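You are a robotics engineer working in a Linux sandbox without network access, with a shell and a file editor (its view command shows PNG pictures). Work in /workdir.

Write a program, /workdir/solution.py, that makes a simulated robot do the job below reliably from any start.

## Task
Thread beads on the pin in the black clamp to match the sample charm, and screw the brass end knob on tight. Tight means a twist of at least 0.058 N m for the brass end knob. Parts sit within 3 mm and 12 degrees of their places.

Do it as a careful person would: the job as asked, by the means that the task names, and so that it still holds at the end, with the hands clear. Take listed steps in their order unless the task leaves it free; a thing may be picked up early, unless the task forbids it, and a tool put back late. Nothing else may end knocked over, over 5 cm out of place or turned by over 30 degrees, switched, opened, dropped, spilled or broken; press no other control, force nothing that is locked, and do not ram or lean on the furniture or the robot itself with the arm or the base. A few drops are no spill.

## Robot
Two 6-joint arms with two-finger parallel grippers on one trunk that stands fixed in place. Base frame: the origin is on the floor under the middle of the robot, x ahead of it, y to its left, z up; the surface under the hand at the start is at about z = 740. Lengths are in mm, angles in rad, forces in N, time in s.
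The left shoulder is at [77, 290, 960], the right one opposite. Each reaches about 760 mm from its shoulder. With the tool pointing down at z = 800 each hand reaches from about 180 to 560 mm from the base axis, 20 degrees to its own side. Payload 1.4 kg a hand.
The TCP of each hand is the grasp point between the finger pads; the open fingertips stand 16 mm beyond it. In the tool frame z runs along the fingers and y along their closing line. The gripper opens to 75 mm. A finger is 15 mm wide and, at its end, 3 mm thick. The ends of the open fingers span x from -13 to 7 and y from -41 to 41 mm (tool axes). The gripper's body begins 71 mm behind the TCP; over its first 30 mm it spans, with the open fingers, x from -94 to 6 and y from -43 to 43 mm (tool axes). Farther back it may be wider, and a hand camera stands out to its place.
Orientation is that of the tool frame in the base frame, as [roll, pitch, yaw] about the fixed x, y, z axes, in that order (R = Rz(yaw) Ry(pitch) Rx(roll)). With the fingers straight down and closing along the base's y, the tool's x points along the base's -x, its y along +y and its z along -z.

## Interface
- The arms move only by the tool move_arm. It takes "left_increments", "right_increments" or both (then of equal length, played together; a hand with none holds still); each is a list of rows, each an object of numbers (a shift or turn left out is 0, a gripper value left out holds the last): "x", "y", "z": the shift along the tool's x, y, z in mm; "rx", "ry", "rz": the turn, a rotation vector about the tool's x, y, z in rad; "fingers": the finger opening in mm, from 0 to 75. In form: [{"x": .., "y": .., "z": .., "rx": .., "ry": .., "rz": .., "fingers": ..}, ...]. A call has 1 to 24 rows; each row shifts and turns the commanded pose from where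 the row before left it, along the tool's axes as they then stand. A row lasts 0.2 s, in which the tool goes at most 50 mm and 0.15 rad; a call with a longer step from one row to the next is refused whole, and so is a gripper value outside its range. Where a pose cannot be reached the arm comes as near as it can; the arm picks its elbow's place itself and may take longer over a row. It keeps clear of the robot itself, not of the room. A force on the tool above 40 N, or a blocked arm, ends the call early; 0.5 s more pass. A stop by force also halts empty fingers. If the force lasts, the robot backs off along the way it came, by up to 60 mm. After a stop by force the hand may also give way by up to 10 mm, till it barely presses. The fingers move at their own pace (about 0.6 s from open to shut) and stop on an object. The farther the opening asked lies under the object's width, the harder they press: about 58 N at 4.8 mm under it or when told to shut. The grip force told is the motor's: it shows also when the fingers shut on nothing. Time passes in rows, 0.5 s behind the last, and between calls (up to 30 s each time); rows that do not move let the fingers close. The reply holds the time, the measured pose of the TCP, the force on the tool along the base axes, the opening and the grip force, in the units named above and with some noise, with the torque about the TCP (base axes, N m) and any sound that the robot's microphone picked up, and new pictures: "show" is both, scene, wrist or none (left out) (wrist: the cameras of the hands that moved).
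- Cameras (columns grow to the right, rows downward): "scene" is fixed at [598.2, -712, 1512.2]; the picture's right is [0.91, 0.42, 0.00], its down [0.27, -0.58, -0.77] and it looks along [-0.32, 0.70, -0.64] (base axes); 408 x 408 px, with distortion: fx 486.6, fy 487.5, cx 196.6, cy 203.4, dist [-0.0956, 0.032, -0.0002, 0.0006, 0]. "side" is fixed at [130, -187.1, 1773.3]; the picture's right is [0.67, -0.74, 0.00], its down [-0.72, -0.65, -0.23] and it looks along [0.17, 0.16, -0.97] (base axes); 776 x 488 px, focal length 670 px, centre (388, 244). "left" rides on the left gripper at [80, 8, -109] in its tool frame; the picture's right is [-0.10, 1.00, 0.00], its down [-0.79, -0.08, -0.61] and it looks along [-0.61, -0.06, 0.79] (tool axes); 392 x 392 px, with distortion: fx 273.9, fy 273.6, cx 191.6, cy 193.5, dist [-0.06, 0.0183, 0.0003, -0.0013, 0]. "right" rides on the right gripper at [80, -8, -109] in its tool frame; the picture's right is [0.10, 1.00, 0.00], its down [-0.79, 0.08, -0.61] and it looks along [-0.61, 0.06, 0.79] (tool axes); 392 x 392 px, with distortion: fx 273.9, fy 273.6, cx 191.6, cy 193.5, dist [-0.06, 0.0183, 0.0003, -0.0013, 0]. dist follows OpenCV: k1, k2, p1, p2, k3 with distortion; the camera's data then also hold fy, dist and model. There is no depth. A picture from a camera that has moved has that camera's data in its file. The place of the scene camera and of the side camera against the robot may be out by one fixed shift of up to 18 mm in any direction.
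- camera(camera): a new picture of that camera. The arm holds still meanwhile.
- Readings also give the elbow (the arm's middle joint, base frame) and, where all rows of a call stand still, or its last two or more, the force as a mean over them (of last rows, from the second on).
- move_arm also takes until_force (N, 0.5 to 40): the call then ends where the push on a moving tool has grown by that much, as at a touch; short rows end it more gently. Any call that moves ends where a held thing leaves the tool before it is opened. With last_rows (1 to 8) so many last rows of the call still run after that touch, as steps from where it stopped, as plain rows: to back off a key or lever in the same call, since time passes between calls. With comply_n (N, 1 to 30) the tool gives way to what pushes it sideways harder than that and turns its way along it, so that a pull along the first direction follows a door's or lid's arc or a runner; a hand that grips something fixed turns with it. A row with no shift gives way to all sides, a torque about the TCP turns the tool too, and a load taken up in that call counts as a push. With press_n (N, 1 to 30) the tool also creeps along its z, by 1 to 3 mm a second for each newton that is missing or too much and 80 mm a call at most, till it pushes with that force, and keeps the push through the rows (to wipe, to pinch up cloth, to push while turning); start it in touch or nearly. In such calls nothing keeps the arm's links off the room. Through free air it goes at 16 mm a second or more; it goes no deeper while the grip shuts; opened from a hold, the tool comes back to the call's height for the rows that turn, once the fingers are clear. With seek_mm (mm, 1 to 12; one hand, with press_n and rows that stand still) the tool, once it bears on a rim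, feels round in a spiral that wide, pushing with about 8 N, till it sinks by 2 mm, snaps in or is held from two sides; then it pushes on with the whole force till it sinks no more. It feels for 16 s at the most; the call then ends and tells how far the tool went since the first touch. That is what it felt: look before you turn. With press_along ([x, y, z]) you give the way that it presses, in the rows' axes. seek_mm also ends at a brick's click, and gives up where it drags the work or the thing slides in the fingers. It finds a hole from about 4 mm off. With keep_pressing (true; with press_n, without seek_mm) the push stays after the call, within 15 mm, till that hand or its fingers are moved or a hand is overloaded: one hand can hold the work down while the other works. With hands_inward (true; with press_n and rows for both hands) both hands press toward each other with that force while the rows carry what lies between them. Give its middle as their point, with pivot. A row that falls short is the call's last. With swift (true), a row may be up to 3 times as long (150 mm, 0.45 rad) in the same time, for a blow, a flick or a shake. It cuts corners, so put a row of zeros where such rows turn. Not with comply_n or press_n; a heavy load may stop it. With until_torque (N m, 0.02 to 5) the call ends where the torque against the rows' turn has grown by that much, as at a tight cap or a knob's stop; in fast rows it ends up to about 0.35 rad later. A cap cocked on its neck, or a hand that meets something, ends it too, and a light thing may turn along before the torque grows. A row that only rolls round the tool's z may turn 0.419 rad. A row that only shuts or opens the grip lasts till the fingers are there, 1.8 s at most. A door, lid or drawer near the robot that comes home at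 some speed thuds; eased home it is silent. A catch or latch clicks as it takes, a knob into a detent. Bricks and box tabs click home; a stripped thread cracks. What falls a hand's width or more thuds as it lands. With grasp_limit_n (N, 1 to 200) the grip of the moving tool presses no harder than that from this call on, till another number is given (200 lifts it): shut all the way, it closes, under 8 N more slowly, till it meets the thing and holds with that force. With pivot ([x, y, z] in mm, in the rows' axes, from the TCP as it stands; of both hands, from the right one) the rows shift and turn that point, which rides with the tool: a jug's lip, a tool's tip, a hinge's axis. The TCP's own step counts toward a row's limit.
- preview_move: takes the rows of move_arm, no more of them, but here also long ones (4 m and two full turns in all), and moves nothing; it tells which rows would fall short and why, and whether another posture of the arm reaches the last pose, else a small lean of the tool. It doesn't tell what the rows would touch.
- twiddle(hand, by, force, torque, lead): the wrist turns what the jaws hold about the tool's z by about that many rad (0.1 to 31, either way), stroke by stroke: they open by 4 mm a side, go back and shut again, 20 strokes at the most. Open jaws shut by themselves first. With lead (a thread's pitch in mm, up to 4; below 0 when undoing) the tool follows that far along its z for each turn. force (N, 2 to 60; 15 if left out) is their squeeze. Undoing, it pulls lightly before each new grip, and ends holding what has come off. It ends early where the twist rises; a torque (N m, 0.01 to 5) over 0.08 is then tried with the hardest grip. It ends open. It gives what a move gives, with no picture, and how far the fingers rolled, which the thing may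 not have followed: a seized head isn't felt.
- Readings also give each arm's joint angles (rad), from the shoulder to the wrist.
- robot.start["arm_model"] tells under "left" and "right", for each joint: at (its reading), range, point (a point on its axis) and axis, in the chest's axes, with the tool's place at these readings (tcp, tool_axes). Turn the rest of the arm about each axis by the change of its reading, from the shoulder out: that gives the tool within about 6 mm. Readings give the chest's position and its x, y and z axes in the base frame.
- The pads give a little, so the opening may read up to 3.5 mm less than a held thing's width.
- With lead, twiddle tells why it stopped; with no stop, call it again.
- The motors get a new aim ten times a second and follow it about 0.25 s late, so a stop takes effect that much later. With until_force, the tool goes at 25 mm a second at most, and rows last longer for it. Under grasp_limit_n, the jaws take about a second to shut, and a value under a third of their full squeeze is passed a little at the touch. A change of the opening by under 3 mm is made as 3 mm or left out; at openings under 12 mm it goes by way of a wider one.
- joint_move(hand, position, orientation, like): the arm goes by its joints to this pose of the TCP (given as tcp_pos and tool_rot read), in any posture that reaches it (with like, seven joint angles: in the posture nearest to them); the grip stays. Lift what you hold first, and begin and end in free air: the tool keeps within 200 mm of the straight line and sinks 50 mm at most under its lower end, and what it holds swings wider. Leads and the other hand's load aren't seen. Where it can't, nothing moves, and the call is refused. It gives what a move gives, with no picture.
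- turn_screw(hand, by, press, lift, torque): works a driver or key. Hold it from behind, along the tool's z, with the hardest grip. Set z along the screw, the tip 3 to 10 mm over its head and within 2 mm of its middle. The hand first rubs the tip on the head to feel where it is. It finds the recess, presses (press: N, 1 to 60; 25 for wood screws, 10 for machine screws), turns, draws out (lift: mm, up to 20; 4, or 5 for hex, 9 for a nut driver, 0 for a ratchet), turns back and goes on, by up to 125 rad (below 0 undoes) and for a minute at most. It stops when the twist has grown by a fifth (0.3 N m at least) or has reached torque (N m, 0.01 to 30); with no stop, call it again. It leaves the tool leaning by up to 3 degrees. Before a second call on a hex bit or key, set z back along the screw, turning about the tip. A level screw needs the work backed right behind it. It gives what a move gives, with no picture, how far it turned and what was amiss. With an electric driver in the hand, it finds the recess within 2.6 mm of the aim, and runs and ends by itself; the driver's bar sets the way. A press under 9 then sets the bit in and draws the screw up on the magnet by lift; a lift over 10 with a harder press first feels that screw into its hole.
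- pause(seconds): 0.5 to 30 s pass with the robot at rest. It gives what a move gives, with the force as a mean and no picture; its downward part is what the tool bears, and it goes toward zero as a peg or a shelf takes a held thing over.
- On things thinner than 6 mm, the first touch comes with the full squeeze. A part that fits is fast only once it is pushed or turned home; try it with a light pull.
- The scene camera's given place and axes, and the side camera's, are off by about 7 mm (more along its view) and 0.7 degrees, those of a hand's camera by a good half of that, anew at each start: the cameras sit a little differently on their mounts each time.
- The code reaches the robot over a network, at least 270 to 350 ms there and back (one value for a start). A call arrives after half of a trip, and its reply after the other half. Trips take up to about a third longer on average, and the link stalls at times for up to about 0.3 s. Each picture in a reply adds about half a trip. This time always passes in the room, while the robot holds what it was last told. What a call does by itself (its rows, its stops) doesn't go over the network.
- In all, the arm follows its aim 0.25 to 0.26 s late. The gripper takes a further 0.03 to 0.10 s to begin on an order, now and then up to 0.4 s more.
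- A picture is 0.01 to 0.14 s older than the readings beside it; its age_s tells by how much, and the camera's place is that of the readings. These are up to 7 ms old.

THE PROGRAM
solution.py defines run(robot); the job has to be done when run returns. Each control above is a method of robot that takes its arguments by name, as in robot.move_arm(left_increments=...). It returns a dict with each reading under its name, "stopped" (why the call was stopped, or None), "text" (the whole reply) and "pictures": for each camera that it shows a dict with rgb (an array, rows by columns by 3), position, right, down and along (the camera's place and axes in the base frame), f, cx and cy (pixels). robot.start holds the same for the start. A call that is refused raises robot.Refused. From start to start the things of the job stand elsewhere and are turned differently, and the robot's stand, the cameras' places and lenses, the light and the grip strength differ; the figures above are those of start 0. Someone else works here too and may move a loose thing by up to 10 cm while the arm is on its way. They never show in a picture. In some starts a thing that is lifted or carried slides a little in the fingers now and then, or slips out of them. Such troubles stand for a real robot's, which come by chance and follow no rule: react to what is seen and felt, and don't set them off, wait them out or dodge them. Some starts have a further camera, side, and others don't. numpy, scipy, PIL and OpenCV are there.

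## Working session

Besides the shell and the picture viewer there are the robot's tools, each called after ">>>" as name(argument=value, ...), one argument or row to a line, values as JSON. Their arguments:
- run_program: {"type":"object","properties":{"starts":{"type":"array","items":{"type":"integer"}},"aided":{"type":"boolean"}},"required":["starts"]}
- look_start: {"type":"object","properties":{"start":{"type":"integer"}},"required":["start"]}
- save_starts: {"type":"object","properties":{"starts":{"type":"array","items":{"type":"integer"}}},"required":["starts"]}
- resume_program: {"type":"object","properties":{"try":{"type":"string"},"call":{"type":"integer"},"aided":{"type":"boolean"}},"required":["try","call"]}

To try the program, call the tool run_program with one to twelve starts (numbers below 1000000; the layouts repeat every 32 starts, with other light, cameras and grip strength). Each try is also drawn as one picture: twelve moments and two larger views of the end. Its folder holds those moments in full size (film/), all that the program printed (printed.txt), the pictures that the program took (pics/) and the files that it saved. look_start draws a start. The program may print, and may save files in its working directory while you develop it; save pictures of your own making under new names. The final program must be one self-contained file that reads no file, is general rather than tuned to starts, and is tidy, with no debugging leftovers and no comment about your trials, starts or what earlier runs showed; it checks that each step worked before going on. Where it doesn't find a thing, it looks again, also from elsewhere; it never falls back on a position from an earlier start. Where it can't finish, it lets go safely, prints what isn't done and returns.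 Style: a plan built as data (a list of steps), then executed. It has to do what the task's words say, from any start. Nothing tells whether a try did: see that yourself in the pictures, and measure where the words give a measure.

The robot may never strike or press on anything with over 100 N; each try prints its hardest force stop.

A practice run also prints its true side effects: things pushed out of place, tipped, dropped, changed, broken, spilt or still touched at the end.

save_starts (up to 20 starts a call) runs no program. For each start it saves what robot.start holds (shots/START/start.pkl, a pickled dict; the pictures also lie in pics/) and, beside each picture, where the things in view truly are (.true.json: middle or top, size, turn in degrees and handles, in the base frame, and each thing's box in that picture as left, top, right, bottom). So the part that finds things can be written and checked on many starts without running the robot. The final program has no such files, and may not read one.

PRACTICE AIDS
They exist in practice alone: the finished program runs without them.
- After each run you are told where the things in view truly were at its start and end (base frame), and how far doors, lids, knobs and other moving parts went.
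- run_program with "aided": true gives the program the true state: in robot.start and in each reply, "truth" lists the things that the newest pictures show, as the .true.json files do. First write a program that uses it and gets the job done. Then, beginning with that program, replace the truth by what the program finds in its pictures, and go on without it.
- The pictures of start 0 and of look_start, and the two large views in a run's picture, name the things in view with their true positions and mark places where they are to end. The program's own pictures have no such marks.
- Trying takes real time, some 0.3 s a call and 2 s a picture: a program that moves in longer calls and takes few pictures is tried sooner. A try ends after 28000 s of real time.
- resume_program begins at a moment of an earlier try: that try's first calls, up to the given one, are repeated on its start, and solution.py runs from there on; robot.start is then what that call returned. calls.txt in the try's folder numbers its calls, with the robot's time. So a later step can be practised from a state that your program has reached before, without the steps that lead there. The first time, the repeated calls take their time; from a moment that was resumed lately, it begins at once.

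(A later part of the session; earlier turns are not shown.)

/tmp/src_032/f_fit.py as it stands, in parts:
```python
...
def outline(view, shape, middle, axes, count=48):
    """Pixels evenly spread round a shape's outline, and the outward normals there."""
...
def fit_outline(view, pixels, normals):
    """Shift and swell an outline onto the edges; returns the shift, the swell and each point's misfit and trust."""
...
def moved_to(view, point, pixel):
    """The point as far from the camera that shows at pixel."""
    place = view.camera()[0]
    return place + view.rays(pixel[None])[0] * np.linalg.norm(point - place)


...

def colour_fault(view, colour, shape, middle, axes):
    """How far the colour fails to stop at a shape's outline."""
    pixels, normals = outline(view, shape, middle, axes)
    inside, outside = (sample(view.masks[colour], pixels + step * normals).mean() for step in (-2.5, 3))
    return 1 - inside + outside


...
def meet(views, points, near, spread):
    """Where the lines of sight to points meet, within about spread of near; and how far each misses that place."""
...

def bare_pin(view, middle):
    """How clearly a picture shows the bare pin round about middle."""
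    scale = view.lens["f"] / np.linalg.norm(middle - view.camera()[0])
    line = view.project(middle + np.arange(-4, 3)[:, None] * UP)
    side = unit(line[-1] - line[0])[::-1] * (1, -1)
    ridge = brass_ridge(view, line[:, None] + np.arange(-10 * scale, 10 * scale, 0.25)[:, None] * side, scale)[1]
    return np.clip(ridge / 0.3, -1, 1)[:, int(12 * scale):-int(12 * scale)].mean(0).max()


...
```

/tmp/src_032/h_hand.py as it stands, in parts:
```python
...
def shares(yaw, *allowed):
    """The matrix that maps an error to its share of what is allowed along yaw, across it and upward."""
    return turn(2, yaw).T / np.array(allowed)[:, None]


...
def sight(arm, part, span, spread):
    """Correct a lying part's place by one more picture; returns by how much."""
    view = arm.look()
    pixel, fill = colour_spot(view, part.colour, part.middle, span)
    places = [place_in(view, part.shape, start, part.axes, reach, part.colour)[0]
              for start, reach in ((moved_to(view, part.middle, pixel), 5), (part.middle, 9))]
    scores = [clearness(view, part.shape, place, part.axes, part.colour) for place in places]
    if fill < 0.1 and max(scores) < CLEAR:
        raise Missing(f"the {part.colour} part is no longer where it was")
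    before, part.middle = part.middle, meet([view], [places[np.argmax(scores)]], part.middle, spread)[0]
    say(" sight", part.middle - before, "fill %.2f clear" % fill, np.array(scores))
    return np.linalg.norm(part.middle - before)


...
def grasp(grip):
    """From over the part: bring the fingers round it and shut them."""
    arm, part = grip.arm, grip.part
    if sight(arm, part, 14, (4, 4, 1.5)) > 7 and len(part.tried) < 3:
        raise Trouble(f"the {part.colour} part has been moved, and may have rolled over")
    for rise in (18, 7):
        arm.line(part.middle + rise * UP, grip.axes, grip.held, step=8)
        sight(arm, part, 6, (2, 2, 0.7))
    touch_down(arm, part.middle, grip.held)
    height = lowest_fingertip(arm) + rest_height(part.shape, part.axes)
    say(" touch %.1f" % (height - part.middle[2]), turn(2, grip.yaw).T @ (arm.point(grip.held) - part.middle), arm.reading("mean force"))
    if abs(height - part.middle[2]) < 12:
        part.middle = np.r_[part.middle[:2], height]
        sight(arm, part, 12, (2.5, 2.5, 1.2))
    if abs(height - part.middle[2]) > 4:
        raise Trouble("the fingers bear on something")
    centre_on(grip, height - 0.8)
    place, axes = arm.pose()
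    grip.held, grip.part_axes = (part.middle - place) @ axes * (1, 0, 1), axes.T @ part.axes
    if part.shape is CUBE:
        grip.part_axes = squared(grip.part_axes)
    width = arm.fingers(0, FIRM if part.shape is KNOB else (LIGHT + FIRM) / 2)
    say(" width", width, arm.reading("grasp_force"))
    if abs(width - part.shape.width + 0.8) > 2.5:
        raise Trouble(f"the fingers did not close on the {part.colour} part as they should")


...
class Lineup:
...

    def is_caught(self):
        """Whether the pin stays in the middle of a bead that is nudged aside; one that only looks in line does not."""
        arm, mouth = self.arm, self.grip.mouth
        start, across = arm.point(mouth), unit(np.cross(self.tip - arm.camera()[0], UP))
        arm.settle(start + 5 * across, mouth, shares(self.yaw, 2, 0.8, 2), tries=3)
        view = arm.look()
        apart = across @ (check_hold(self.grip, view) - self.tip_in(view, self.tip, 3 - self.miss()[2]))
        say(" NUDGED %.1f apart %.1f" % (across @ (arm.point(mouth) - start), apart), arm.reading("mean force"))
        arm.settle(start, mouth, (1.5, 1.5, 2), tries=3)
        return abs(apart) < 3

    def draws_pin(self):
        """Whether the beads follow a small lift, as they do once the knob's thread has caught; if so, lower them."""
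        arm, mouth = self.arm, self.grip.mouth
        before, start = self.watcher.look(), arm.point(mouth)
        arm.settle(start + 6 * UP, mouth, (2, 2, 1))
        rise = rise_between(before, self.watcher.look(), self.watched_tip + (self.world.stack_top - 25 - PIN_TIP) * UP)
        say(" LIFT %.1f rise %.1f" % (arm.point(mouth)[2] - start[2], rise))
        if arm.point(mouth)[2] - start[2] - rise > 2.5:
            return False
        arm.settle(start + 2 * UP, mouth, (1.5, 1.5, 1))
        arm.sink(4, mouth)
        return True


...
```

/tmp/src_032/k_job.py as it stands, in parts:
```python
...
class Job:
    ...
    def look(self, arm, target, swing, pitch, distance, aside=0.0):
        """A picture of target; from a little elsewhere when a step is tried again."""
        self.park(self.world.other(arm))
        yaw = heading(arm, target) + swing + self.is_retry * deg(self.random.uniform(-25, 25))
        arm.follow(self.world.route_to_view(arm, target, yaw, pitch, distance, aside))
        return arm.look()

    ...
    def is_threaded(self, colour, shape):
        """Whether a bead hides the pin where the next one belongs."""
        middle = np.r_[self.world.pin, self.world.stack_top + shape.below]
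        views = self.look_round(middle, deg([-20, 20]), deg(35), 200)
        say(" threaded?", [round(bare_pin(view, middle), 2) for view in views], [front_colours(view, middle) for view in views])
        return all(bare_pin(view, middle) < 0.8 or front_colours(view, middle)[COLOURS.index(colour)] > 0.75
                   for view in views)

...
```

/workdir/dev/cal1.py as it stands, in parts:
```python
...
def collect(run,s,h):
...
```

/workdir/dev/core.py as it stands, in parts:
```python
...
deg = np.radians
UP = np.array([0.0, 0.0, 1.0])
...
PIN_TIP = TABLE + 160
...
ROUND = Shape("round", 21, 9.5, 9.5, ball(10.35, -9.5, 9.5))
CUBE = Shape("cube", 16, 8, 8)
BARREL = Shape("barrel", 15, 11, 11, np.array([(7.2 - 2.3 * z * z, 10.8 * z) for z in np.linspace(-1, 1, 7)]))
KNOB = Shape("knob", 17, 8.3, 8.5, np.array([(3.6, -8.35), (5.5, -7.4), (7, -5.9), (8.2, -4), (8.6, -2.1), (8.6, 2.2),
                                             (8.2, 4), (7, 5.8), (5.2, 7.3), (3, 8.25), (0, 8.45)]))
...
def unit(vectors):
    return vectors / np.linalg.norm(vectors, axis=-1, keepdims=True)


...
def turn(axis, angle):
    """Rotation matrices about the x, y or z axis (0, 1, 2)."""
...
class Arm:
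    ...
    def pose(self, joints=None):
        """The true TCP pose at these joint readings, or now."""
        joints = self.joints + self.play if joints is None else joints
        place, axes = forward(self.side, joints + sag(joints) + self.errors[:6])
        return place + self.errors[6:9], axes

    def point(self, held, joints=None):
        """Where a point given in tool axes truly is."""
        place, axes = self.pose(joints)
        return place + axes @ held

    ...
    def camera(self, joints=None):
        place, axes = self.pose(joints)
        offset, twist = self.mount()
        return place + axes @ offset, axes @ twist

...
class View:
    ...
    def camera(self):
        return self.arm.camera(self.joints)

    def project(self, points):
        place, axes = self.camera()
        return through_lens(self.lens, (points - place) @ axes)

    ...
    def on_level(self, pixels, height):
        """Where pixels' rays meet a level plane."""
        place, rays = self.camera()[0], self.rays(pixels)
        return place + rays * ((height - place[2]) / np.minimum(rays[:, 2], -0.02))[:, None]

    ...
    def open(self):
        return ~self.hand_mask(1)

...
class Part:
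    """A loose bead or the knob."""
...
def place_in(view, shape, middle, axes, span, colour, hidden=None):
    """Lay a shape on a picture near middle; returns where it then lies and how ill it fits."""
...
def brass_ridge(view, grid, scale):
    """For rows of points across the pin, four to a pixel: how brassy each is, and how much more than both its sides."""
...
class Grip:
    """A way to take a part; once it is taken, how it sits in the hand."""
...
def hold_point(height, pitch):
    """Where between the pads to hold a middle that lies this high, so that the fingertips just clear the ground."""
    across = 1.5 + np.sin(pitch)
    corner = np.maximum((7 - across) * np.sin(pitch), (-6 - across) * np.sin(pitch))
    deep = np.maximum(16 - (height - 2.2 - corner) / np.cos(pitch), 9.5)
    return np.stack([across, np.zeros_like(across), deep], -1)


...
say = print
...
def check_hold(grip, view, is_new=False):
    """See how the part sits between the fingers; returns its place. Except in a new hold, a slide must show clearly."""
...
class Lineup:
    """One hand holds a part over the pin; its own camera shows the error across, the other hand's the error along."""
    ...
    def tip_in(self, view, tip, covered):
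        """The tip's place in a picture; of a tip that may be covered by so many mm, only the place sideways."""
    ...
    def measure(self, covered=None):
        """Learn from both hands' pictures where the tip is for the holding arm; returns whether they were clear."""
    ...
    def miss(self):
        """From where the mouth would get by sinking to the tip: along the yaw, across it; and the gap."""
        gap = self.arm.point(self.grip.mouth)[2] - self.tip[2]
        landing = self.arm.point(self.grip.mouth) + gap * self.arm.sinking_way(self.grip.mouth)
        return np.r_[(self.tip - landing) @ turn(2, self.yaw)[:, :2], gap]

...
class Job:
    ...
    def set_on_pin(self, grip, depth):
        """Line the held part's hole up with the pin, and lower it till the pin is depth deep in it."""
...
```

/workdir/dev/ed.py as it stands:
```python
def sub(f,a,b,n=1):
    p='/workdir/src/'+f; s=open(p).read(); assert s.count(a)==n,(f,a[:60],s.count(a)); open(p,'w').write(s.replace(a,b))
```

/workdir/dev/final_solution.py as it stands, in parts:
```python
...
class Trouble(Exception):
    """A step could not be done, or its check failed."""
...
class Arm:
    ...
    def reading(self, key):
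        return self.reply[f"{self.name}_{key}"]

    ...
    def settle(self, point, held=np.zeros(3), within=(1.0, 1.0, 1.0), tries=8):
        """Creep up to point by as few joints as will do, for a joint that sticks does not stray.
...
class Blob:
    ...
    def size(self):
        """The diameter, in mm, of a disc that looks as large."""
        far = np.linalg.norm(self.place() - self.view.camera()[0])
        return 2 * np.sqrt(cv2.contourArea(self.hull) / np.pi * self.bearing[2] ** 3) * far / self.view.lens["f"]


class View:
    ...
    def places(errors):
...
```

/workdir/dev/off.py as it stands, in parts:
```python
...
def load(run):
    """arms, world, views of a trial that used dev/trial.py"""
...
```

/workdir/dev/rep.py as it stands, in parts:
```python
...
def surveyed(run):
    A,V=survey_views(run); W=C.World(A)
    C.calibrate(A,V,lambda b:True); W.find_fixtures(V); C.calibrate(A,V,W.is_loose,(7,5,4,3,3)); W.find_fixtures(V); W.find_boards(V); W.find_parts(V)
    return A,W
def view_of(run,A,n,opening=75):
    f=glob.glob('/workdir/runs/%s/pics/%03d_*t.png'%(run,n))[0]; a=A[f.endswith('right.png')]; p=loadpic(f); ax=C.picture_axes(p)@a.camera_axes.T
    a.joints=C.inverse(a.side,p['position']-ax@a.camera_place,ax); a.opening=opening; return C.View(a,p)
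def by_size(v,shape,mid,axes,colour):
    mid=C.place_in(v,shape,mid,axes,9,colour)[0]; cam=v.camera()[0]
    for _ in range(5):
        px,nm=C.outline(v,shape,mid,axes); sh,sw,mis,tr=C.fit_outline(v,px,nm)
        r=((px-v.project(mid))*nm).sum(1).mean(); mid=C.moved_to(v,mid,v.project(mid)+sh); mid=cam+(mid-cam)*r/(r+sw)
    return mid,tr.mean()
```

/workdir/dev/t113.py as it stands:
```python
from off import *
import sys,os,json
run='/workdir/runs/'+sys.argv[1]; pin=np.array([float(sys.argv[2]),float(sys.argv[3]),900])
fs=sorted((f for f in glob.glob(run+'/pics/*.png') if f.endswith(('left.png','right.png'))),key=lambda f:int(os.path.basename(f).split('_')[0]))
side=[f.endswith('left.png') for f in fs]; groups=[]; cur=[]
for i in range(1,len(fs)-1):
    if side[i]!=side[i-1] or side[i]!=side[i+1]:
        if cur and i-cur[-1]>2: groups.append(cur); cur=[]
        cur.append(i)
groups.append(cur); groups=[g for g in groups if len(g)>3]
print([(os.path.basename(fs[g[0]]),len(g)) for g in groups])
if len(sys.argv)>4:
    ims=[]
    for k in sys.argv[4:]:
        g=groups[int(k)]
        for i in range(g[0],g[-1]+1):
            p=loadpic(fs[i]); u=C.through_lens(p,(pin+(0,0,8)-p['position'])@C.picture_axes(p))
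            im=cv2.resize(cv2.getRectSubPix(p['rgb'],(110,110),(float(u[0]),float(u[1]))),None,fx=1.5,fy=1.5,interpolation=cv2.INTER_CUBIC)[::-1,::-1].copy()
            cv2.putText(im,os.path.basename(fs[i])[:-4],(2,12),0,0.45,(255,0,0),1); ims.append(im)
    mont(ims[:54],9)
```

```bash
cd /workdir/dev; export OMP_NUM_THREADS=1 OPENBLAS_NUM_THREADS=1; cat > t117.py <<'EOF'
from rep import *
from core import *
import sys,re,gc
SH=dict(round=ROUND,cube=CUBE,barrel=BARREL,knob=KNOB)
arr=lambda s:np.array(s.split(),float)
for run in sys.argv[1:]:
    A,W,V,L=load(run); lines=open(f'/workdir/runs/{run}/say.txt').read().split('\n')
    for i,l in enumerate(lines):
        m=re.match(r"== pick (\w+) (\w+) (\w+) \[(.*?)\] open .* pic=(\d+) \[(.*?)\] \('.*', \[.*\], (\S+), (\S+)\)",l)
        if not m or float(m[8])>8 or not lines[i+4].startswith(' touch'): continue
        col,sh=m[1],SH[m[2]]; yaw,pitch=arr(m[4]); n=int(m[5]); axes=turn(2,deg(float(m[7])))
        mids=arr(m[6])+np.cumsum([arr(re.search(r'\[(.*?)\]',lines[i+k])[1]) for k in (1,2,3)],0); dz=float(lines[i+4].split()[1]); h=mids[2,2]+dz
        a=V[n].arm; a.errors=V[n].meta['errors']; way=turn(2,deg(yaw))[:,0]
        c=V[n].on_level(V[n].project(mids[0])[None],h)[0]; d=by_size(V[n+2],sh,mids[2],axes,col)[0]
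        e=np.array([0,(c-mids[2])@way,(d-mids[2])@way])
        print(run[-3:],col,m[2],'%.0f'%pitch,'dz %.1f'%dz,e[1:].round(1),'med %.1f'%np.median(e),flush=True)
        for v in V[n:n+3]:
            for key in ('slopes','light','raw_tint','tint','tones','masks'): v.__dict__.pop(key,None)
    del A,W,V,L; gc.collect()
EOF
cat > t118.py <<'EOF'
from rep import *
from core import *
run='032_start171'; A,W=surveyed(run); print(W.pin)
part=Part('red',np.zeros(3),shape=ROUND,axes=np.eye(3)); v=view_of(run,A,176,20); pl,ax=A[1].pose(); pitch=np.arccos(-ax[2,2]); yaw=np.arctan2(ax[1,2],ax[0,2]); print(np.degrees([yaw,pitch]))
g=Grip(A[1],part,yaw,pitch,hold_point(9.5,np.array(pitch)),35,0); A[1].reply=dict(A[1].reply,right_width=20); LU=Lineup(W,g,yaw)
check_hold(g,v,True)
for seq in ([176,180,200,209,216,226,230],[240,250,266,275,290,310],[319,324,343,351]):
    LU.tip=LU.watched_tip=np.r_[W.pin,PIN_TIP]
    for k,n in enumerate(seq):
        print(n); o,s=view_of(run,A,n,20),view_of(run,A,n+1); A[1].look=lambda:o; A[0].look=lambda:s; LU.measure(None if k==0 else 0)
v=view_of(run,A,359,20); across=unit(np.cross(LU.tip-A[1].camera()[0],UP)); print(LU.miss(),across)
print(across@(check_hold(g,v)-LU.tip_in(v,LU.tip,3-LU.miss()[2])), across@(A[1].point(g.held)-LU.tip))
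EOF
(timeout 400 python t117.py 030_start116 030_start118 030_start133 030_start152 030_start154 030_start145 028_start100 028_start112 028_start110 028_start98 > /tmp/o1 2>&1 & python t118.py > /tmp/o2 2>&1; wait); paste - - < /tmp/o1 | column -t -s$'\t' 2>/dev/null || cat /tmp/o1; cat /tmp/o2
```

```text
116 red round 28 dz -2.1 [3.2 8.1] med 3.2
116 cream cube 16 dz 0.2 [0.3 0. ] med 0.0
116 teal barrel 28 dz 0.0 [ 0.2 -3.4] med 0.0
116 gold round 28 dz 2.8 [-5.5 -5.4] med -5.4
116 gold round 28 dz -2.5 [6.6 5.1] med 5.1
116 blue cube 8 dz 1.9 [-2.4  0.1] med 0.0
116 cream round 28 dz -2.2 [6.3 4.3] med 4.3
116 gold knob 28 dz -0.5 [1.1 0.7] med 0.7
118 red round 20 dz -0.3 [2.3 7.6] med 2.3
118 cream cube 16 dz -1.8 [3.8 2.8] med 2.8
118 teal barrel 40 dz -0.2 [ 1.3 -1.7] med 0.0
118 gold round 16 dz -0.0 [0.3 1.9] med 0.3
118 blue cube 12 dz 1.0 [-1.2  1.7] med 0.0
118 cream round 28 dz 4.0 [-4.7 -2.9] med -2.9
118 gold knob 40 dz 0.1 [ 1.1 -1.5] med 0.0
133 red round 32 dz 0.5 [-1.7  0.6] med 0.0
133 cream cube 36 dz 0.5 [-1.4 -1.1] med -1.1
133 teal barrel 32 dz 0.3 [ 0.6 -2.9] med 0.0
133 gold round 36 dz 0.6 [3.5 0.1] med 0.1
133 blue cube 40 dz -0.2 [-0.2 -0.5] med -0.2
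133 cream round 44 dz 0.2 [-0.2  1.4] med 0.0
133 gold knob 32 dz 0.7 [-2.4 -2.9] med -2.4
152 red round 16 dz -0.2 [0.4 3.9] med 0.4
152 cream cube 36 dz -0.0 [2.1 3. ] med 2.1
152 teal barrel 16 dz -0.3 [-0.  -1.7] med -0.0
152 gold round 16 dz -1.0 [2.3 1.4] med 1.4
152 blue cube -16 dz 0.8 [-0.3 -0.1] med -0.1
152 blue cube 16 dz 1.1 [-1.9 -0.9] med -0.9
152 cream round -32 dz 2.1 [-1.  -0.3] med -0.3
152 cream round 20 dz -0.3 [ 1.1 -2.4] med 0.0
152 gold knob 20 dz -0.3 [0.5 1. ] med 0.5
154 red round 24 dz 0.9 [-1.2  4.8] med 0.0
154 cream cube 32 dz -0.6 [3.1 2.4] med 2.4
154 teal barrel 24 dz 0.0 [ 1.2 -1.5] med 0.0
154 gold round 32 dz 1.0 [-1.8  1.8] med 0.0
154 blue cube 20 dz 1.1 [-1.2  1.2] med 0.0
154 cream round 24 dz 0.9 [-0.9 -0.7] med -0.7
154 gold knob 24 dz 1.7 [-2.6 -0.8] med -0.8
145 red round 40 dz -1.1 [4.4 2.7] med 2.7
145 cream cube 40 dz -2.2 [3.8 0.5] med 0.5
145 teal barrel 40 dz -1.6 [ 4. -1.] med 0.0
145 gold round 40 dz -2.1 [5.1 4.7] med 4.7
145 blue cube 44 dz 0.1 [-0.8 -2.3] med -0.8
100 red round 32 dz -1.7 [3.4 8.2] med 3.4
100 cream cube 44 dz 0.2 [2.6 5. ] med 2.6
100 cream cube 44 dz -0.4 [6.3 7.6] med 6.3
100 teal barrel 32 dz -1.1 [ 2.2 -0.3] med 0.0
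100 gold round 36 dz -0.4 [1.2 6.8] med 1.2
100 blue cube 40 dz 0.1 [1.9 6.2] med 1.9
100 blue cube 40 dz 1.4 [-1.6  1.9] med 0.0
100 cream round 36 dz 0.9 [-0.5 -1.4] med -0.5
100 gold knob 28 dz -0.4 [3.4 1.6] med 1.6
112 red round 24 dz -1.9 [2.6 6.7] med 2.6
112 cream cube 24 dz -0.5 [-3.5 -1.4] med -1.4
112 teal barrel 28 dz -3.0 [4.4 1.4] med 1.4
112 gold round 24 dz 0.0 [-0.3  2.2] med 0.0
112 blue cube 36 dz -1.8 [3.  5.2] med 3.0
112 cream round 48 dz -0.4 [ 4.9 -1.4] med 0.0
112 gold knob 24 dz -0.6 [ 1.2 -0.4] med 0.0
110 cream cube 16 dz 0.6 [-0.4 -0.8] med -0.4
110 teal barrel 20 dz 1.8 [-2.3 -2.2] med -2.2
110 gold round 16 dz 1.4 [-1.9  0.3] med 0.0
110 blue cube 36 dz 1.0 [-2.1 -1.4] med -1.4
110 cream round 28 dz 1.3 [-2.4 -5.3] med -2.4
110 gold knob 24 dz 0.9 [-0.7 -1. ] med -0.7
t98 red round 20 dz 0.6 [-0.1  4.3] med 0.0
t98 cream cube 16 dz 0.6 [-1.2  0.1] med 0.0
t98 teal barrel 20 dz 4.1 [-5.4 -4.2] med -4.2
t98 gold round 12 dz -1.3 [2.1 3.1] med 2.1
t98 blue cube 36 dz -1.4 [4.4 6.2] med 4.4
t98 cream round 28 dz 2.5 [-4.3 -4. ] med -4.0
t98 gold knob 28 dz 0.1 [ 1.7 -1.2] med 0.0
[413.  71.]
[73.83 28.1 ]
 hold [ 1.97  0.   10.41] [0.48 0.08 0.3 ] fault 0.13 0.13
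176
 hold [ 2.45  0.08 10.71] [-0.    0.01 -0.  ] fault 0.13 0.13
  pin right [ 1.08 -1.39 -1.54] clarity 0.73
  pin left [-2.68  0.38 -7.37] clarity 1.18
 measure far 0.51 high -0.13 score 0.79 tip [414.01  69.22 898.9 ] miss [-0.05 -0.68 16.4 ]
180
 hold [ 2.45  0.08 10.71] [ 0.04 -0.02  0.03] fault 0.19 0.19
  pin right [-0.78 -1.1  -1.63] clarity 0.75
  pin left [-0.04  0.06 -0.3 ] clarity 1.04
 measure far -0.86 high 0.99 score 0.72 tip [413.52  70.15 897.92] miss [0.59 1.02 7.24]
200
 hold [ 2.49  0.06 10.74] [ 0.   -0.04  0.  ] fault 0.16 0.16
  pin right [-0.4   0.26  0.25] clarity 0.54
  pin left [ 0.26  0.43 -1.17] clarity 0.97
 measure far 0.12 high -0.50 score 0.75 tip [413.07  70.11 898.42] miss [-1.33  1.04  8.57]
209
 hold [ 2.49  0.02 10.74] [-0.   -0.01  0.  ] fault 0.14 0.14
  pin right [ 1.22 -0.88 -0.81] clarity 0.94
  pin left [0.14 0.   0.29] clarity 0.96
 measure far 1.02 high 0.26 score 0.74 tip [414.2   68.82 898.16] miss [-1.55 -1.36  8.53]
216
 hold [ 2.49  0.01 10.74] [-0.01  0.02 -0.01] fault 0.13 0.13
  pin right [-0.95 -1.99 -2.86] clarity 0.98
  pin left [0.03 0.   0.06] clarity 0.96
 measure far 0.23 high -0.18 score 0.76 tip [413.71  68.7  898.34] miss [-0.65  0.86  7.97]
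226
 hold [ 2.49  0.03 10.74] [-0.  0. -0.] fault 0.13 0.13
  pin right [-0.74 -0.3  -0.62] clarity 0.82
  pin left [ 0.06  0.23 -0.8 ] clarity 1.08
 measure far -0.70 high 0.21 score 0.76 tip [413.23  69.53 898.13] miss [-0.48  1.28  8.65]
230
 hold [ 2.48  0.03 10.73] [-0.   -0.01 -0.  ] fault 0.13 0.13
  pin right [-0.99 -2.28 -3.2 ] clarity 1.07
  pin left [-0.04 -0.04  0.09] clarity 0.94
 measure far -0.16 high -0.09 score 0.74 tip [412.88  69.78 898.21] miss [-0.51  0.49  8.77]
240
 hold [ 2.48  0.02 10.73] [-0.02  0.02 -0.02] fault 0.15 0.15
  pin right [-0.34 -0.79 -1.05] clarity 0.77
  pin left [-0.15  1.26 -6.07] clarity 0.78
 measure far 0.08 high -2.13 score 0.48 tip [412.65  70.15 901.13] miss [-0.73  0.25 15.56]
250
 hold [ 2.46  0.04 10.72] [ 0.   -0.03  0.  ] fault 0.18 0.18
  pin right [-0.08 -1.67 -2.22] clarity 0.55
  pin left [-0.27  0.01 -0.43] clarity 0.79
 measure far -1.02 high 0.01 score 0.72 tip [413.03  71.12 901.13] miss [3.09 0.81 8.  ]
266
 hold [ 2.46  0.01 10.72] [0.01 0.01 0.01] fault 0.16 0.16
  pin right [ 0.63 -1.34 -1.62] clarity 0.92
  pin left [-0.29  0.21 -1.24] clarity 0.67
 measure far 1.96 high 0.02 score 0.71 tip [413.51  69.02 901.1 ] miss [-0.92 -0.68  8.13]
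275
 hold [ 2.47  0.03 10.73] [-0.01 -0.02 -0.  ] fault 0.19 0.19
  pin right [-1.3  -0.8  -1.33] clarity 0.72
  pin left [-0.11  0.56 -2.42] clarity 0.54
 measure far -2.83 high -0.59 score 0.69 tip [412.79  71.99 901.7 ] miss [3.23 1.57 7.74]
290
 hold [ 2.47  0.01 10.72] [ 0.02 -0.02  0.02] fault 0.15 0.15
  pin right [ 0.49 -2.26 -2.85] clarity 0.86
  pin left [-0.51 -0.03 -0.5 ] clarity 0.65
 measure far 2.54 high 0.82 score 0.71 tip [413.19  69.31 900.88] miss [-1.12 -0.72  9.02]
310
 hold [ 2.49 -0.01 10.74] [-0.02  0.02 -0.01] fault 0.18 0.18
  pin right [-0.03 -0.43 -0.57] clarity 0.57
  pin left [-0.42  1.45 -6.15] clarity 0.62
 measure far -1.24 high -0.17 score 0.68 tip [413.44  70.52 901.04] miss [ 2.38 -0.34  8.38]
319
 hold [ 2.47  0.01 10.73] [-0.01  0.03 -0.01] fault 0.11 0.11
  pin right [ 0.27 -1.79 -2.12] clarity 0.71
  pin left [-2.22  0.25 -6.61] clarity 1.15
 measure far 0.70 high -1.77 score 0.61 tip [413.18  68.67 900.1 ] miss [-2.57 -0.1  18.93]
324
 hold [ 2.46  0.05 10.72] [ 0.02 -0.01  0.01] fault 0.18 0.18
  pin right [-1.11  0.65  0.67] clarity 0.62
  pin left [ 0.   -0.01  0.05] clarity 1.12
 measure far -1.65 high 0.91 score 0.71 tip [412.22  70.46 899.19] miss [-0.61  2.15  7.65]
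343
 hold [ 2.48  0.04 10.73] [0.03 0.01 0.02] fault 0.16 0.16
  pin right [ 0.24 -0.39 -0.47] clarity 0.60
  pin left [-0.    0.09 -0.33] clarity 1.18
 measure far 0.56 high -0.69 score 0.74 tip [412.43  69.86 899.88] miss [-2.66  0.41  8.24]
351
 hold [ 2.51  0.04 10.75] [0.02 0.   0.01] fault 0.16 0.16
  pin right [-0.08 -0.54 -0.73] clarity 0.58
  pin left [-0.07  0.08 -0.47] clarity 1.25
 measure far -0.18 high 0.16 score 0.75 tip [412.46  70.04 899.72] miss [-2.44  0.41  7.73]
[ -5.43   2.15 -13.39] [ 0.99 -0.14  0.  ]
 hold [ 2.53  0.05 10.76] [-0.11 -0.11 -0.06] fault 0.28 0.28
  pin right [  4.17  -4.8  -21.56] clarity 0.23
1.8369235462813827 1.8369235462813827
```

```bash
cd /workdir/dev; export OMP_NUM_THREADS=1 OPENBLAS_NUM_THREADS=1; grep -h -B4 NUDGED ../runs/030_start116/say.txt | head -12 | cut -c1-150; cat > t119.py <<'EOF'
from rep import *
from core import *
import sys,re,gc
SH=dict(round=ROUND,cube=CUBE,barrel=BARREL,knob=KNOB)
arr=lambda s:np.array(s.split(),float)
def prof(view,middle):
    scale = view.lens["f"] / np.linalg.norm(middle - view.camera()[0])
    line = view.project(middle + np.arange(-4, 3)[:, None] * UP)
    side = unit(line[-1] - line[0])[::-1] * (1, -1); xs=np.arange(-15 * scale, 15 * scale, 0.25)
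    ridge = brass_ridge(view, line[:, None] + xs[:, None] * side, scale)[1]
    p=np.clip(ridge / 0.3, -1, 1).mean(0); xs=xs/scale; r=ridge.mean(0)*(abs(xs)<12)
    return p[abs(xs)<2].max(), xs[r.argmax()], p[r.argmax()]
def test(v,sh,mid):
    ray=unit(mid-v.camera()[0]); under=mid-(sh.below+8*-ray[2]/np.hypot(*ray[:2])+3)*UP
    return prof(v,under),under
if __name__=='__main__':
  for run in sys.argv[1:]:
    A,W,V,L=load(run); lines=open(f'/workdir/runs/{run}/say.txt').read().split('\n'); n=None
    for i,l in enumerate(lines):
        m=re.match(r"== thread (\w+) (\w+)",l)
        if m: col,sh=m[1],SH[m[2]]
        m=re.match(r"== set_on_pin.* pic=(\d+)",l)
        if m: n=int(m[1])
        if l.startswith(' measure'): n+=2
        if l.startswith(' NUDGED'):
            v=V[n]; n+=1; a=v.arm; a.errors=v.meta['errors']; hl=[x for x in lines[i-3:i] if x.startswith(' hold')][-1]; h,d=map(arr,re.findall(r'\[(.*?)\]',hl))
            pl,ax=a.pose(v.joints); r,under=test(v,sh,pl+ax@(h+d))
            print(run[-3:],col,sh.name,'p%.0f z%.0f'%(np.degrees(np.arccos(-ax[2,2])),under[2]),' '.join(l.split()[1:4]),lines[i-1].split()[-1],'| near %.2f best at %.1f %.2f'%r,flush=True)
    del A,W,V,L; gc.collect()
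EOF
cat > t120.py <<'EOF'
from t119 import *
for run,n,col in (('032_start171',359,'red'),('031_start170',577,'gold'),('031_start169',779,'cream')):
    A,W=surveyed(run); v=view_of(run,A,n,20); pl,ax=v.arm.pose(v.joints); mid=place_in(v,ROUND,pl+ax@(2,0,10.4),np.eye(3),8,col)[0]; print(run,test(v,ROUND,mid)[0])
EOF
(timeout 400 python t119.py $(ls ../runs | grep -E "^(030|028)") > /tmp/o1 2>&1 & python t120.py > /tmp/o2 2>&1; wait); cat /tmp/o1 /tmp/o2
```

```text
 measure far -0.70 high 0.23 score 0.78 tip [413.13  67.9  898.87] miss [0.79 0.24 8.64]
 DOWN 11.7 [-3.45, -3.23, -0.46]
 hold [ 2.23  0.01 10.38] [-0.    0.01 -0.  ] fault 0.16 0.16
  pin right [  0.47  -1.87 -16.25] clarity 0.85
 NUDGED 3.2 apart 2.2 [-2.02, -1.11, -1.05]
--
 measure far -0.03 high -0.07 score 0.65 tip [413.13  73.75 897.5 ] miss [ 0.8   0.3  10.22]
 DOWN 12.3 [-1.59, 1.3, 0.57]
 hold [ 2.72 -0.17 11.53] [ 0.02 -0.17  0.  ] fault 0.11 0.10
  pin left [ -5.03   3.03 -18.52] clarity 0.97
 NUDGED 2.3 apart 0.8 [3.85, -0.34, 1.15]
--
100 red round p29 z877 3.8 apart 1.1 1.24 | near 1.00 best at 1.3 1.00
100 cream cube p39 z882 3.3 apart 0.2 1.22 | near 1.00 best at 0.2 1.00
100 teal barrel p28 z877 3.7 apart 0.8 1.31 | near 1.00 best at 1.1 1.00
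100 gold round p32 z882 3.4 apart -0.1 1.01 | near 1.00 best at -0.1 1.00
100 blue cube p37 z882 4.1 apart 1.4 1.08 | near 1.00 best at 1.5 1.00
100 cream round p33 z880 4.7 apart 1.2 1.04 | near 1.00 best at 1.4 1.00
102 red round p37 z882 5.2 apart 1.6 0.87 | near 1.00 best at 1.6 1.00
102 cream cube p12 z873 4.2 apart 1.0 0.95 | near 1.00 best at 1.1 1.00
102 teal barrel p15 z875 4.3 apart 0.3 1.14 | near 1.00 best at 0.4 1.00
102 gold round p24 z875 5.8 apart 2.4 0.77 | near 0.38 best at 2.3 0.43
102 blue cube p25 z879 5.7 apart 2.6 0.85 | near 0.54 best at 2.3 0.63
102 cream round p16 z874 3.0 apart 0.5 0.87 | near 1.00 best at 0.2 1.00
103 red round p12 z876 2.1 apart -0.0 0.93 | near 1.00 best at 0.0 1.00
103 cream cube p12 z876 4.6 apart 0.8 0.98 | near 1.00 best at 0.9 1.00
103 teal barrel p33 z880 3.6 apart 1.0 1.15 | near 1.00 best at 1.2 1.00
103 gold round p33 z882 3.9 apart 1.1 1.03 | near 1.00 best at 1.2 1.00
103 blue cube p12 z875 3.5 apart 0.8 0.77 | near 1.00 best at 1.0 1.00
103 cream round p12 z876 3.4 apart 0.6 0.99 | near 1.00 best at 0.2 1.00
106 red round p25 z879 4.8 apart 1.5 0.86 | near 0.92 best at 1.9 0.92
106 cream cube p20 z875 3.2 apart 0.7 0.92 | near 0.92 best at 0.8 0.92
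106 teal barrel p25 z880 5.4 apart 1.7 1.16 | near 0.99 best at 2.0 0.99
106 gold round p26 z882 3.9 apart 1.8 1.02 | near 1.00 best at 1.9 1.00
106 blue cube p37 z876 5.5 apart 1.4 1.08 | near 1.00 best at 1.6 1.00
106 cream round p21 z875 1.9 apart 0.3 0.99 | near 1.00 best at -0.0 1.00
110 red round p16 z876 1.7 apart -0.1 0.92 | near 1.00 best at -0.0 1.00
110 cream cube p10 z872 2.8 apart 0.8 0.92 | near 1.00 best at 0.9 1.00
110 teal barrel p16 z874 2.9 apart 0.4 1.21 | near 1.00 best at 0.6 1.00
110 gold round p11 z876 3.2 apart 0.6 1.18 | near 1.00 best at 0.7 1.00
110 blue cube p32 z878 3.2 apart 0.6 1.21 | near 1.00 best at 0.6 1.00
110 cream round p27 z881 3.2 apart 2.1 1.14 | near 1.00 best at 2.1 1.00
112 red round p20 z875 3.1 apart 0.2 0.91 | near 1.00 best at 0.2 1.00
112 cream cube p20 z876 4.6 apart 1.2 0.83 | near 1.00 best at 1.1 1.00
112 teal barrel p24 z877 3.3 apart 0.5 1.03 | near 1.00 best at 0.6 1.00
112 gold round p20 z875 2.2 apart 0.3 0.95 | near 1.00 best at 0.3 1.00
112 blue cube p31 z878 2.3 apart 0.5 1.17 | near 1.00 best at 0.6 1.00
112 cream round p46 z883 4.7 apart 1.3 0.95 | near 1.00 best at 1.6 1.00
114 red round p25 z877 4.2 apart 1.4 1.09 | near 1.00 best at 1.4 1.00
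114 cream cube p25 z880 4.5 apart 1.8 0.99 | near 1.00 best at 1.9 1.00
114 teal barrel p33 z882 4.6 apart 1.1 1.22 | near 1.00 best at 1.3 1.00
114 gold round p32 z884 4.5 apart 1.5 1.12 | near 1.00 best at 1.5 1.00
114 blue cube p21 z876 4.1 apart 1.3 0.99 | near 1.00 best at 1.6 1.00
114 cream round p25 z881 1.3 apart -0.7 1.16 | near 1.00 best at -0.6 1.00
t98 red round p16 z878 2.4 apart -0.0 1.19 | near 1.00 best at 0.1 1.00
t98 cream cube p12 z877 2.7 apart 1.0 1.08 | near 1.00 best at 1.1 1.00
t98 teal barrel p15 z875 3.0 apart 0.8 0.89 | near 0.74 best at 0.7 0.73
t98 gold round p7 z878 3.5 apart 0.7 0.95 | near 1.00 best at 0.7 1.00
t98 blue cube p32 z883 4.5 apart 1.0 0.87 | near 1.00 best at 1.1 1.00
t98 cream round p24 z881 2.3 apart -0.2 1.10 | near 1.00 best at -0.1 1.00
116 red round p24 z880 3.2 apart 2.2 0.85 | near 0.59 best at 2.3 0.70
116 cream cube p12 z875 2.3 apart 0.8 0.97 | near 1.00 best at 0.9 1.00
116 teal barrel p25 z877 3.7 apart 2.5 1.02 | near 0.79 best at 2.1 0.79
116 gold round p24 z879 3.6 apart 1.8 1.03 | near 0.93 best at 1.9 0.93
116 blue cube p4 z874 2.9 apart 0.9 0.66 | near 0.96 best at 0.8 0.96
116 cream round p25 z883 3.2 apart -0.0 1.22 | near 1.00 best at 0.6 1.00
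118 red round p16 z878 3.5 apart 0.4 1.09 | near 1.00 best at 0.3 1.00
118 cream cube p12 z878 4.1 apart 0.7 0.93 | near 1.00 best at 0.7 1.00
118 teal barrel p37 z880 4.5 apart 1.4 1.19 | near 1.00 best at 1.7 1.00
118 gold round p11 z875 3.3 apart 0.5 1.09 | near 1.00 best at 0.4 1.00
118 blue cube p8 z876 3.5 apart 1.0 0.92 | near 1.00 best at 1.0 1.00
118 cream round p24 z881 4.1 apart -1.1 1.01 | near 1.00 best at -1.2 1.00
133 red round p29 z876 5.2 apart 1.3 1.05 | near 1.00 best at 1.5 1.00
133 cream cube p34 z881 5.8 apart 1.1 1.01 | near 1.00 best at 1.3 1.00
133 teal barrel p29 z881 5.2 apart 0.7 1.32 | near 1.00 best at 1.1 1.00
133 gold round p34 z879 0.8 apart 0.8 1.08 | near 1.00 best at 0.8 1.00
133 blue cube p37 z878 5.1 apart 1.0 1.08 | near 1.00 best at 1.3 1.00
133 cream round p41 z881 5.4 apart 0.7 1.06 | near 1.00 best at 1.2 1.00
145 red round p38 z880 4.0 apart 1.4 1.15 | near 1.00 best at 1.4 1.00
145 cream cube p37 z882 4.2 apart 0.4 1.19 | near 1.00 best at 0.5 1.00
145 teal barrel p37 z877 3.4 apart 0.5 1.37 | near 1.00 best at 0.7 1.00
145 gold round p38 z880 3.9 apart 1.0 1.20 | near 1.00 best at 1.2 1.00
145 blue cube p42 z880 4.4 apart 1.0 1.10 | near 1.00 best at 1.1 1.00
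152 red round p11 z873 2.4 apart 0.4 0.97 | near 1.00 best at 0.4 1.00
152 cream cube p33 z881 5.8 apart 1.6 1.07 | near 1.00 best at 1.5 1.00
152 teal barrel p11 z879 3.6 apart 0.4 1.06 | near 1.00 best at 0.5 1.00
152 gold round p12 z877 3.7 apart 0.5 0.91 | near 0.88 best at 0.3 0.88
152 blue cube p13 z885 6.7 apart 2.0 0.87 | near 0.96 best at 2.4 0.97
152 cream round p17 z887 5.6 apart 1.9 1.30 | near 1.00 best at 2.2 1.00
154 red round p21 z877 2.2 apart -0.6 0.91 | near 1.00 best at -0.5 1.00
154 cream cube p27 z880 4.3 apart 0.6 1.00 | near 1.00 best at 0.7 1.00
154 teal barrel p19 z876 3.3 apart 0.1 1.07 | near 0.88 best at 0.2 0.88
154 gold round p29 z881 2.2 apart -1.4 0.89 | near 1.00 best at -1.6 1.00
154 blue cube p16 z877 3.3 apart 0.9 0.86 | near 0.88 best at 0.9 0.88
154 cream round p19 z878 2.9 apart 0.5 1.01 | near 1.00 best at 0.5 1.00
032_start171 (np.float32(-0.06552281), np.float64(-3.731978483885656), np.float32(0.57947445))
031_start170 (np.float32(0.033155505), np.float64(4.538747265696559), np.float32(0.63154036))
031_start169 (np.float32(-0.1505947), np.float64(7.564549742466014), np.float32(0.97419614))
```

```bash
cd /workdir/dev; python - <<'EOF'
from ed import sub
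sub('f_fit.py', '''def bare_pin(view, middle):
    """How clearly a picture shows the bare pin round about middle."""
''', '''def bare_pin(view, middle, span):
    """How clearly a picture shows the bare pin within span mm to either side of middle."""
''')
sub('f_fit.py', '''    ridge = brass_ridge(view, line[:, None] + np.arange(-10 * scale, 10 * scale, 0.25)[:, None] * side, scale)[1]
''', '''    reach = (span + 3) * scale
    ridge = brass_ridge(view, line[:, None] + np.arange(-reach, reach, 0.25)[:, None] * side, scale)[1]
''')
sub('f_fit.py', '''def colour_fault(view''', '''def place_by_size(view, shape, middle, axes):
    """Where on the line of sight through middle a shape lies, judged by how large it looks."""
    camera = view.camera()[0]
    for _ in range(5):
        pixels, normals = outline(view, shape, middle, axes)
        shift, swell, _, _ = fit_outline(view, pixels, normals)
        radius = ((pixels - view.project(middle)) * normals).sum(1).mean()
        middle = camera + (moved_to(view, middle, view.project(middle) + shift) - camera) * radius / (radius + swell)
    return middle


def colour_fault(view''')
sub('k_job.py', 'round(bare_pin(view, middle), 2)', 'round(bare_pin(view, middle, 7), 2)')
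sub('k_job.py', 'bare_pin(view, middle) < 0.8', 'bare_pin(view, middle, 7) < 0.8')
sub('h_hand.py', '''by one more picture; returns by how much."""''', '''by one more picture, which is returned."""''')
sub('h_hand.py', '''    before, part.middle = part.middle, meet([view], [places[np.argmax(scores)]], part.middle, spread)[0]
    say(" sight", part.middle - before, "fill %.2f clear" % fill, np.array(scores))
    return np.linalg.norm(part.middle - before)
''', '''    say(" sight", meet([view], [places[np.argmax(scores)]], part.middle, spread)[0] - part.middle, "fill %.2f clear" % fill, np.array(scores))
    part.middle = meet([view], [places[np.argmax(scores)]], part.middle, spread)[0]
    return view
''')
sub('h_hand.py', '''    """From over the part: bring the fingers round it and shut them."""
    arm, part = grip.arm, grip.part
    if sight(arm, part, 14, (4, 4, 1.5)) > 7 and len(part.tried) < 3:
        raise Trouble(f"the {part.colour} part has been moved, and may have rolled over")
    for rise in (18, 7):
        arm.line(part.middle + rise * UP, grip.axes, grip.held, step=8)
        sight(arm, part, 6, (2, 2, 0.7))
''', '''    """From over the part: bring the fingers round it and shut them.

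    A flat line of sight tells distance ill, so the part's place is the median of three guesses: the one so far,
    the steepest picture's once the ground has been felt, and the one from the part's apparent size.
    """
    arm, part, expected = grip.arm, grip.part, grip.part.middle
    steep = sight(arm, part, 14, (4, 4, 1.5))
    if np.linalg.norm(part.middle - expected) > 7 and len(part.tried) < 3:
        raise Trouble(f"the {part.colour} part has been moved, and may have rolled over")
    pixel = steep.project(part.middle)
    for rise in (18, 7):
        arm.line(part.middle + rise * UP, grip.axes, grip.held, step=8)
        near = sight(arm, part, 6, (2, 2, 0.7))
''')
sub('h_hand.py', '''        part.middle = np.r_[part.middle[:2], height]
        sight(arm, part, 12''', '''        guesses = (part.middle, steep.on_level(pixel[None], height)[0],
                   place_by_size(near, part.shape, part.middle, part.axes))
        say(" guesses", (np.array(guesses) - part.middle) @ turn(2, grip.yaw)[:, 0])
        part.middle = np.r_[np.median(guesses, axis=0)[:2], height]
        sight(arm, part, 12''')
s=open('/workdir/src/h_hand.py').read(); a=s.index('    def is_caught'); b=s.index('    def draws_pin')
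sub('h_hand.py', s[a:b], '''    def is_in_line(self, place):
        """Move the mouth toward place; returns whether the bare pin then shows right under the bead."""
        arm, grip = self.arm, self.grip
        arm.settle(place, grip.mouth, shares(self.yaw, 2, 0.8, 2), tries=3)
        view = arm.look()
        middle = check_hold(grip, view)
        ray = middle - view.camera()[0]
        hidden = grip.part.shape.below - 8 * ray[2] / np.hypot(*ray[:2])
        say(" NUDGED", (arm.point(grip.mouth) - self.tip) @ turn(2, self.yaw), "pin %.2f" % bare_pin(view, middle - (hidden + 3) * UP, 2.5), arm.reading("mean force"))
        return bare_pin(view, middle - (hidden + 3) * UP, 2.5) > 0.3

    def is_caught(self):
        """Whether the pin follows a bead that is nudged to both sides; it does not if the bead only looks in line."""
        start, across = self.arm.point(self.grip.mouth), turn(2, self.yaw)[:, 1]
        follows = all(self.is_in_line(start + nudge * across) for nudge in (4.5, -4.5))
        self.arm.settle(start, self.grip.mouth, (1.5, 1.5, 2), tries=3)
        return follows

''')
EOF
python final.py; python unused.py final_solution.py; python t113.py 032_start173 465 70; python t113.py 032_start174 415 70;  ls ../runs/032_start174/pics/*.png | xargs -n1 basename | sed 's/\.png//' | sort -n | sed -n 30,75p | tr '\n' ' '; grep -i -E "thud|sound" ../runs/032_start173/calls.txt | head
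```

```text
2238 lines; longest 120 over 130: 0 over 120: 0
undefined set()
while: [1366, 1607, 876]
[('091_left.png', 4), ('146_left.png', 13), ('243_left.png', 11), ('355_left.png', 5), ('430_left.png', 7), ('513_left.png', 15), ('646_left.png', 9), ('746_left.png', 30), ('1088_left.png', 9)]
[('366_left.png', 5), ('440_left.png', 11), ('518_left.png', 5), ('576_left.png', 5), ('667_right.png', 5), ('760_left.png', 5), ('836_left.png', 16)]
070_right 074_left 077_left 079_left 082_left 085_left 087_left 090_left 094_left 096_left 099_left 104_left 106_left 108_left 122_left 134_left 143_left 160_left 162_left 165_left 167_left 169_left 172_left 174_left 176_left 178_left 181_left 183_left 185_left 187_left 189_left 192_left 195_right 197_right 199_right 202_right 204_right 206_right 208_right 210_right 213_right 215_right 217_right 219_right 221_right 224_right 
```

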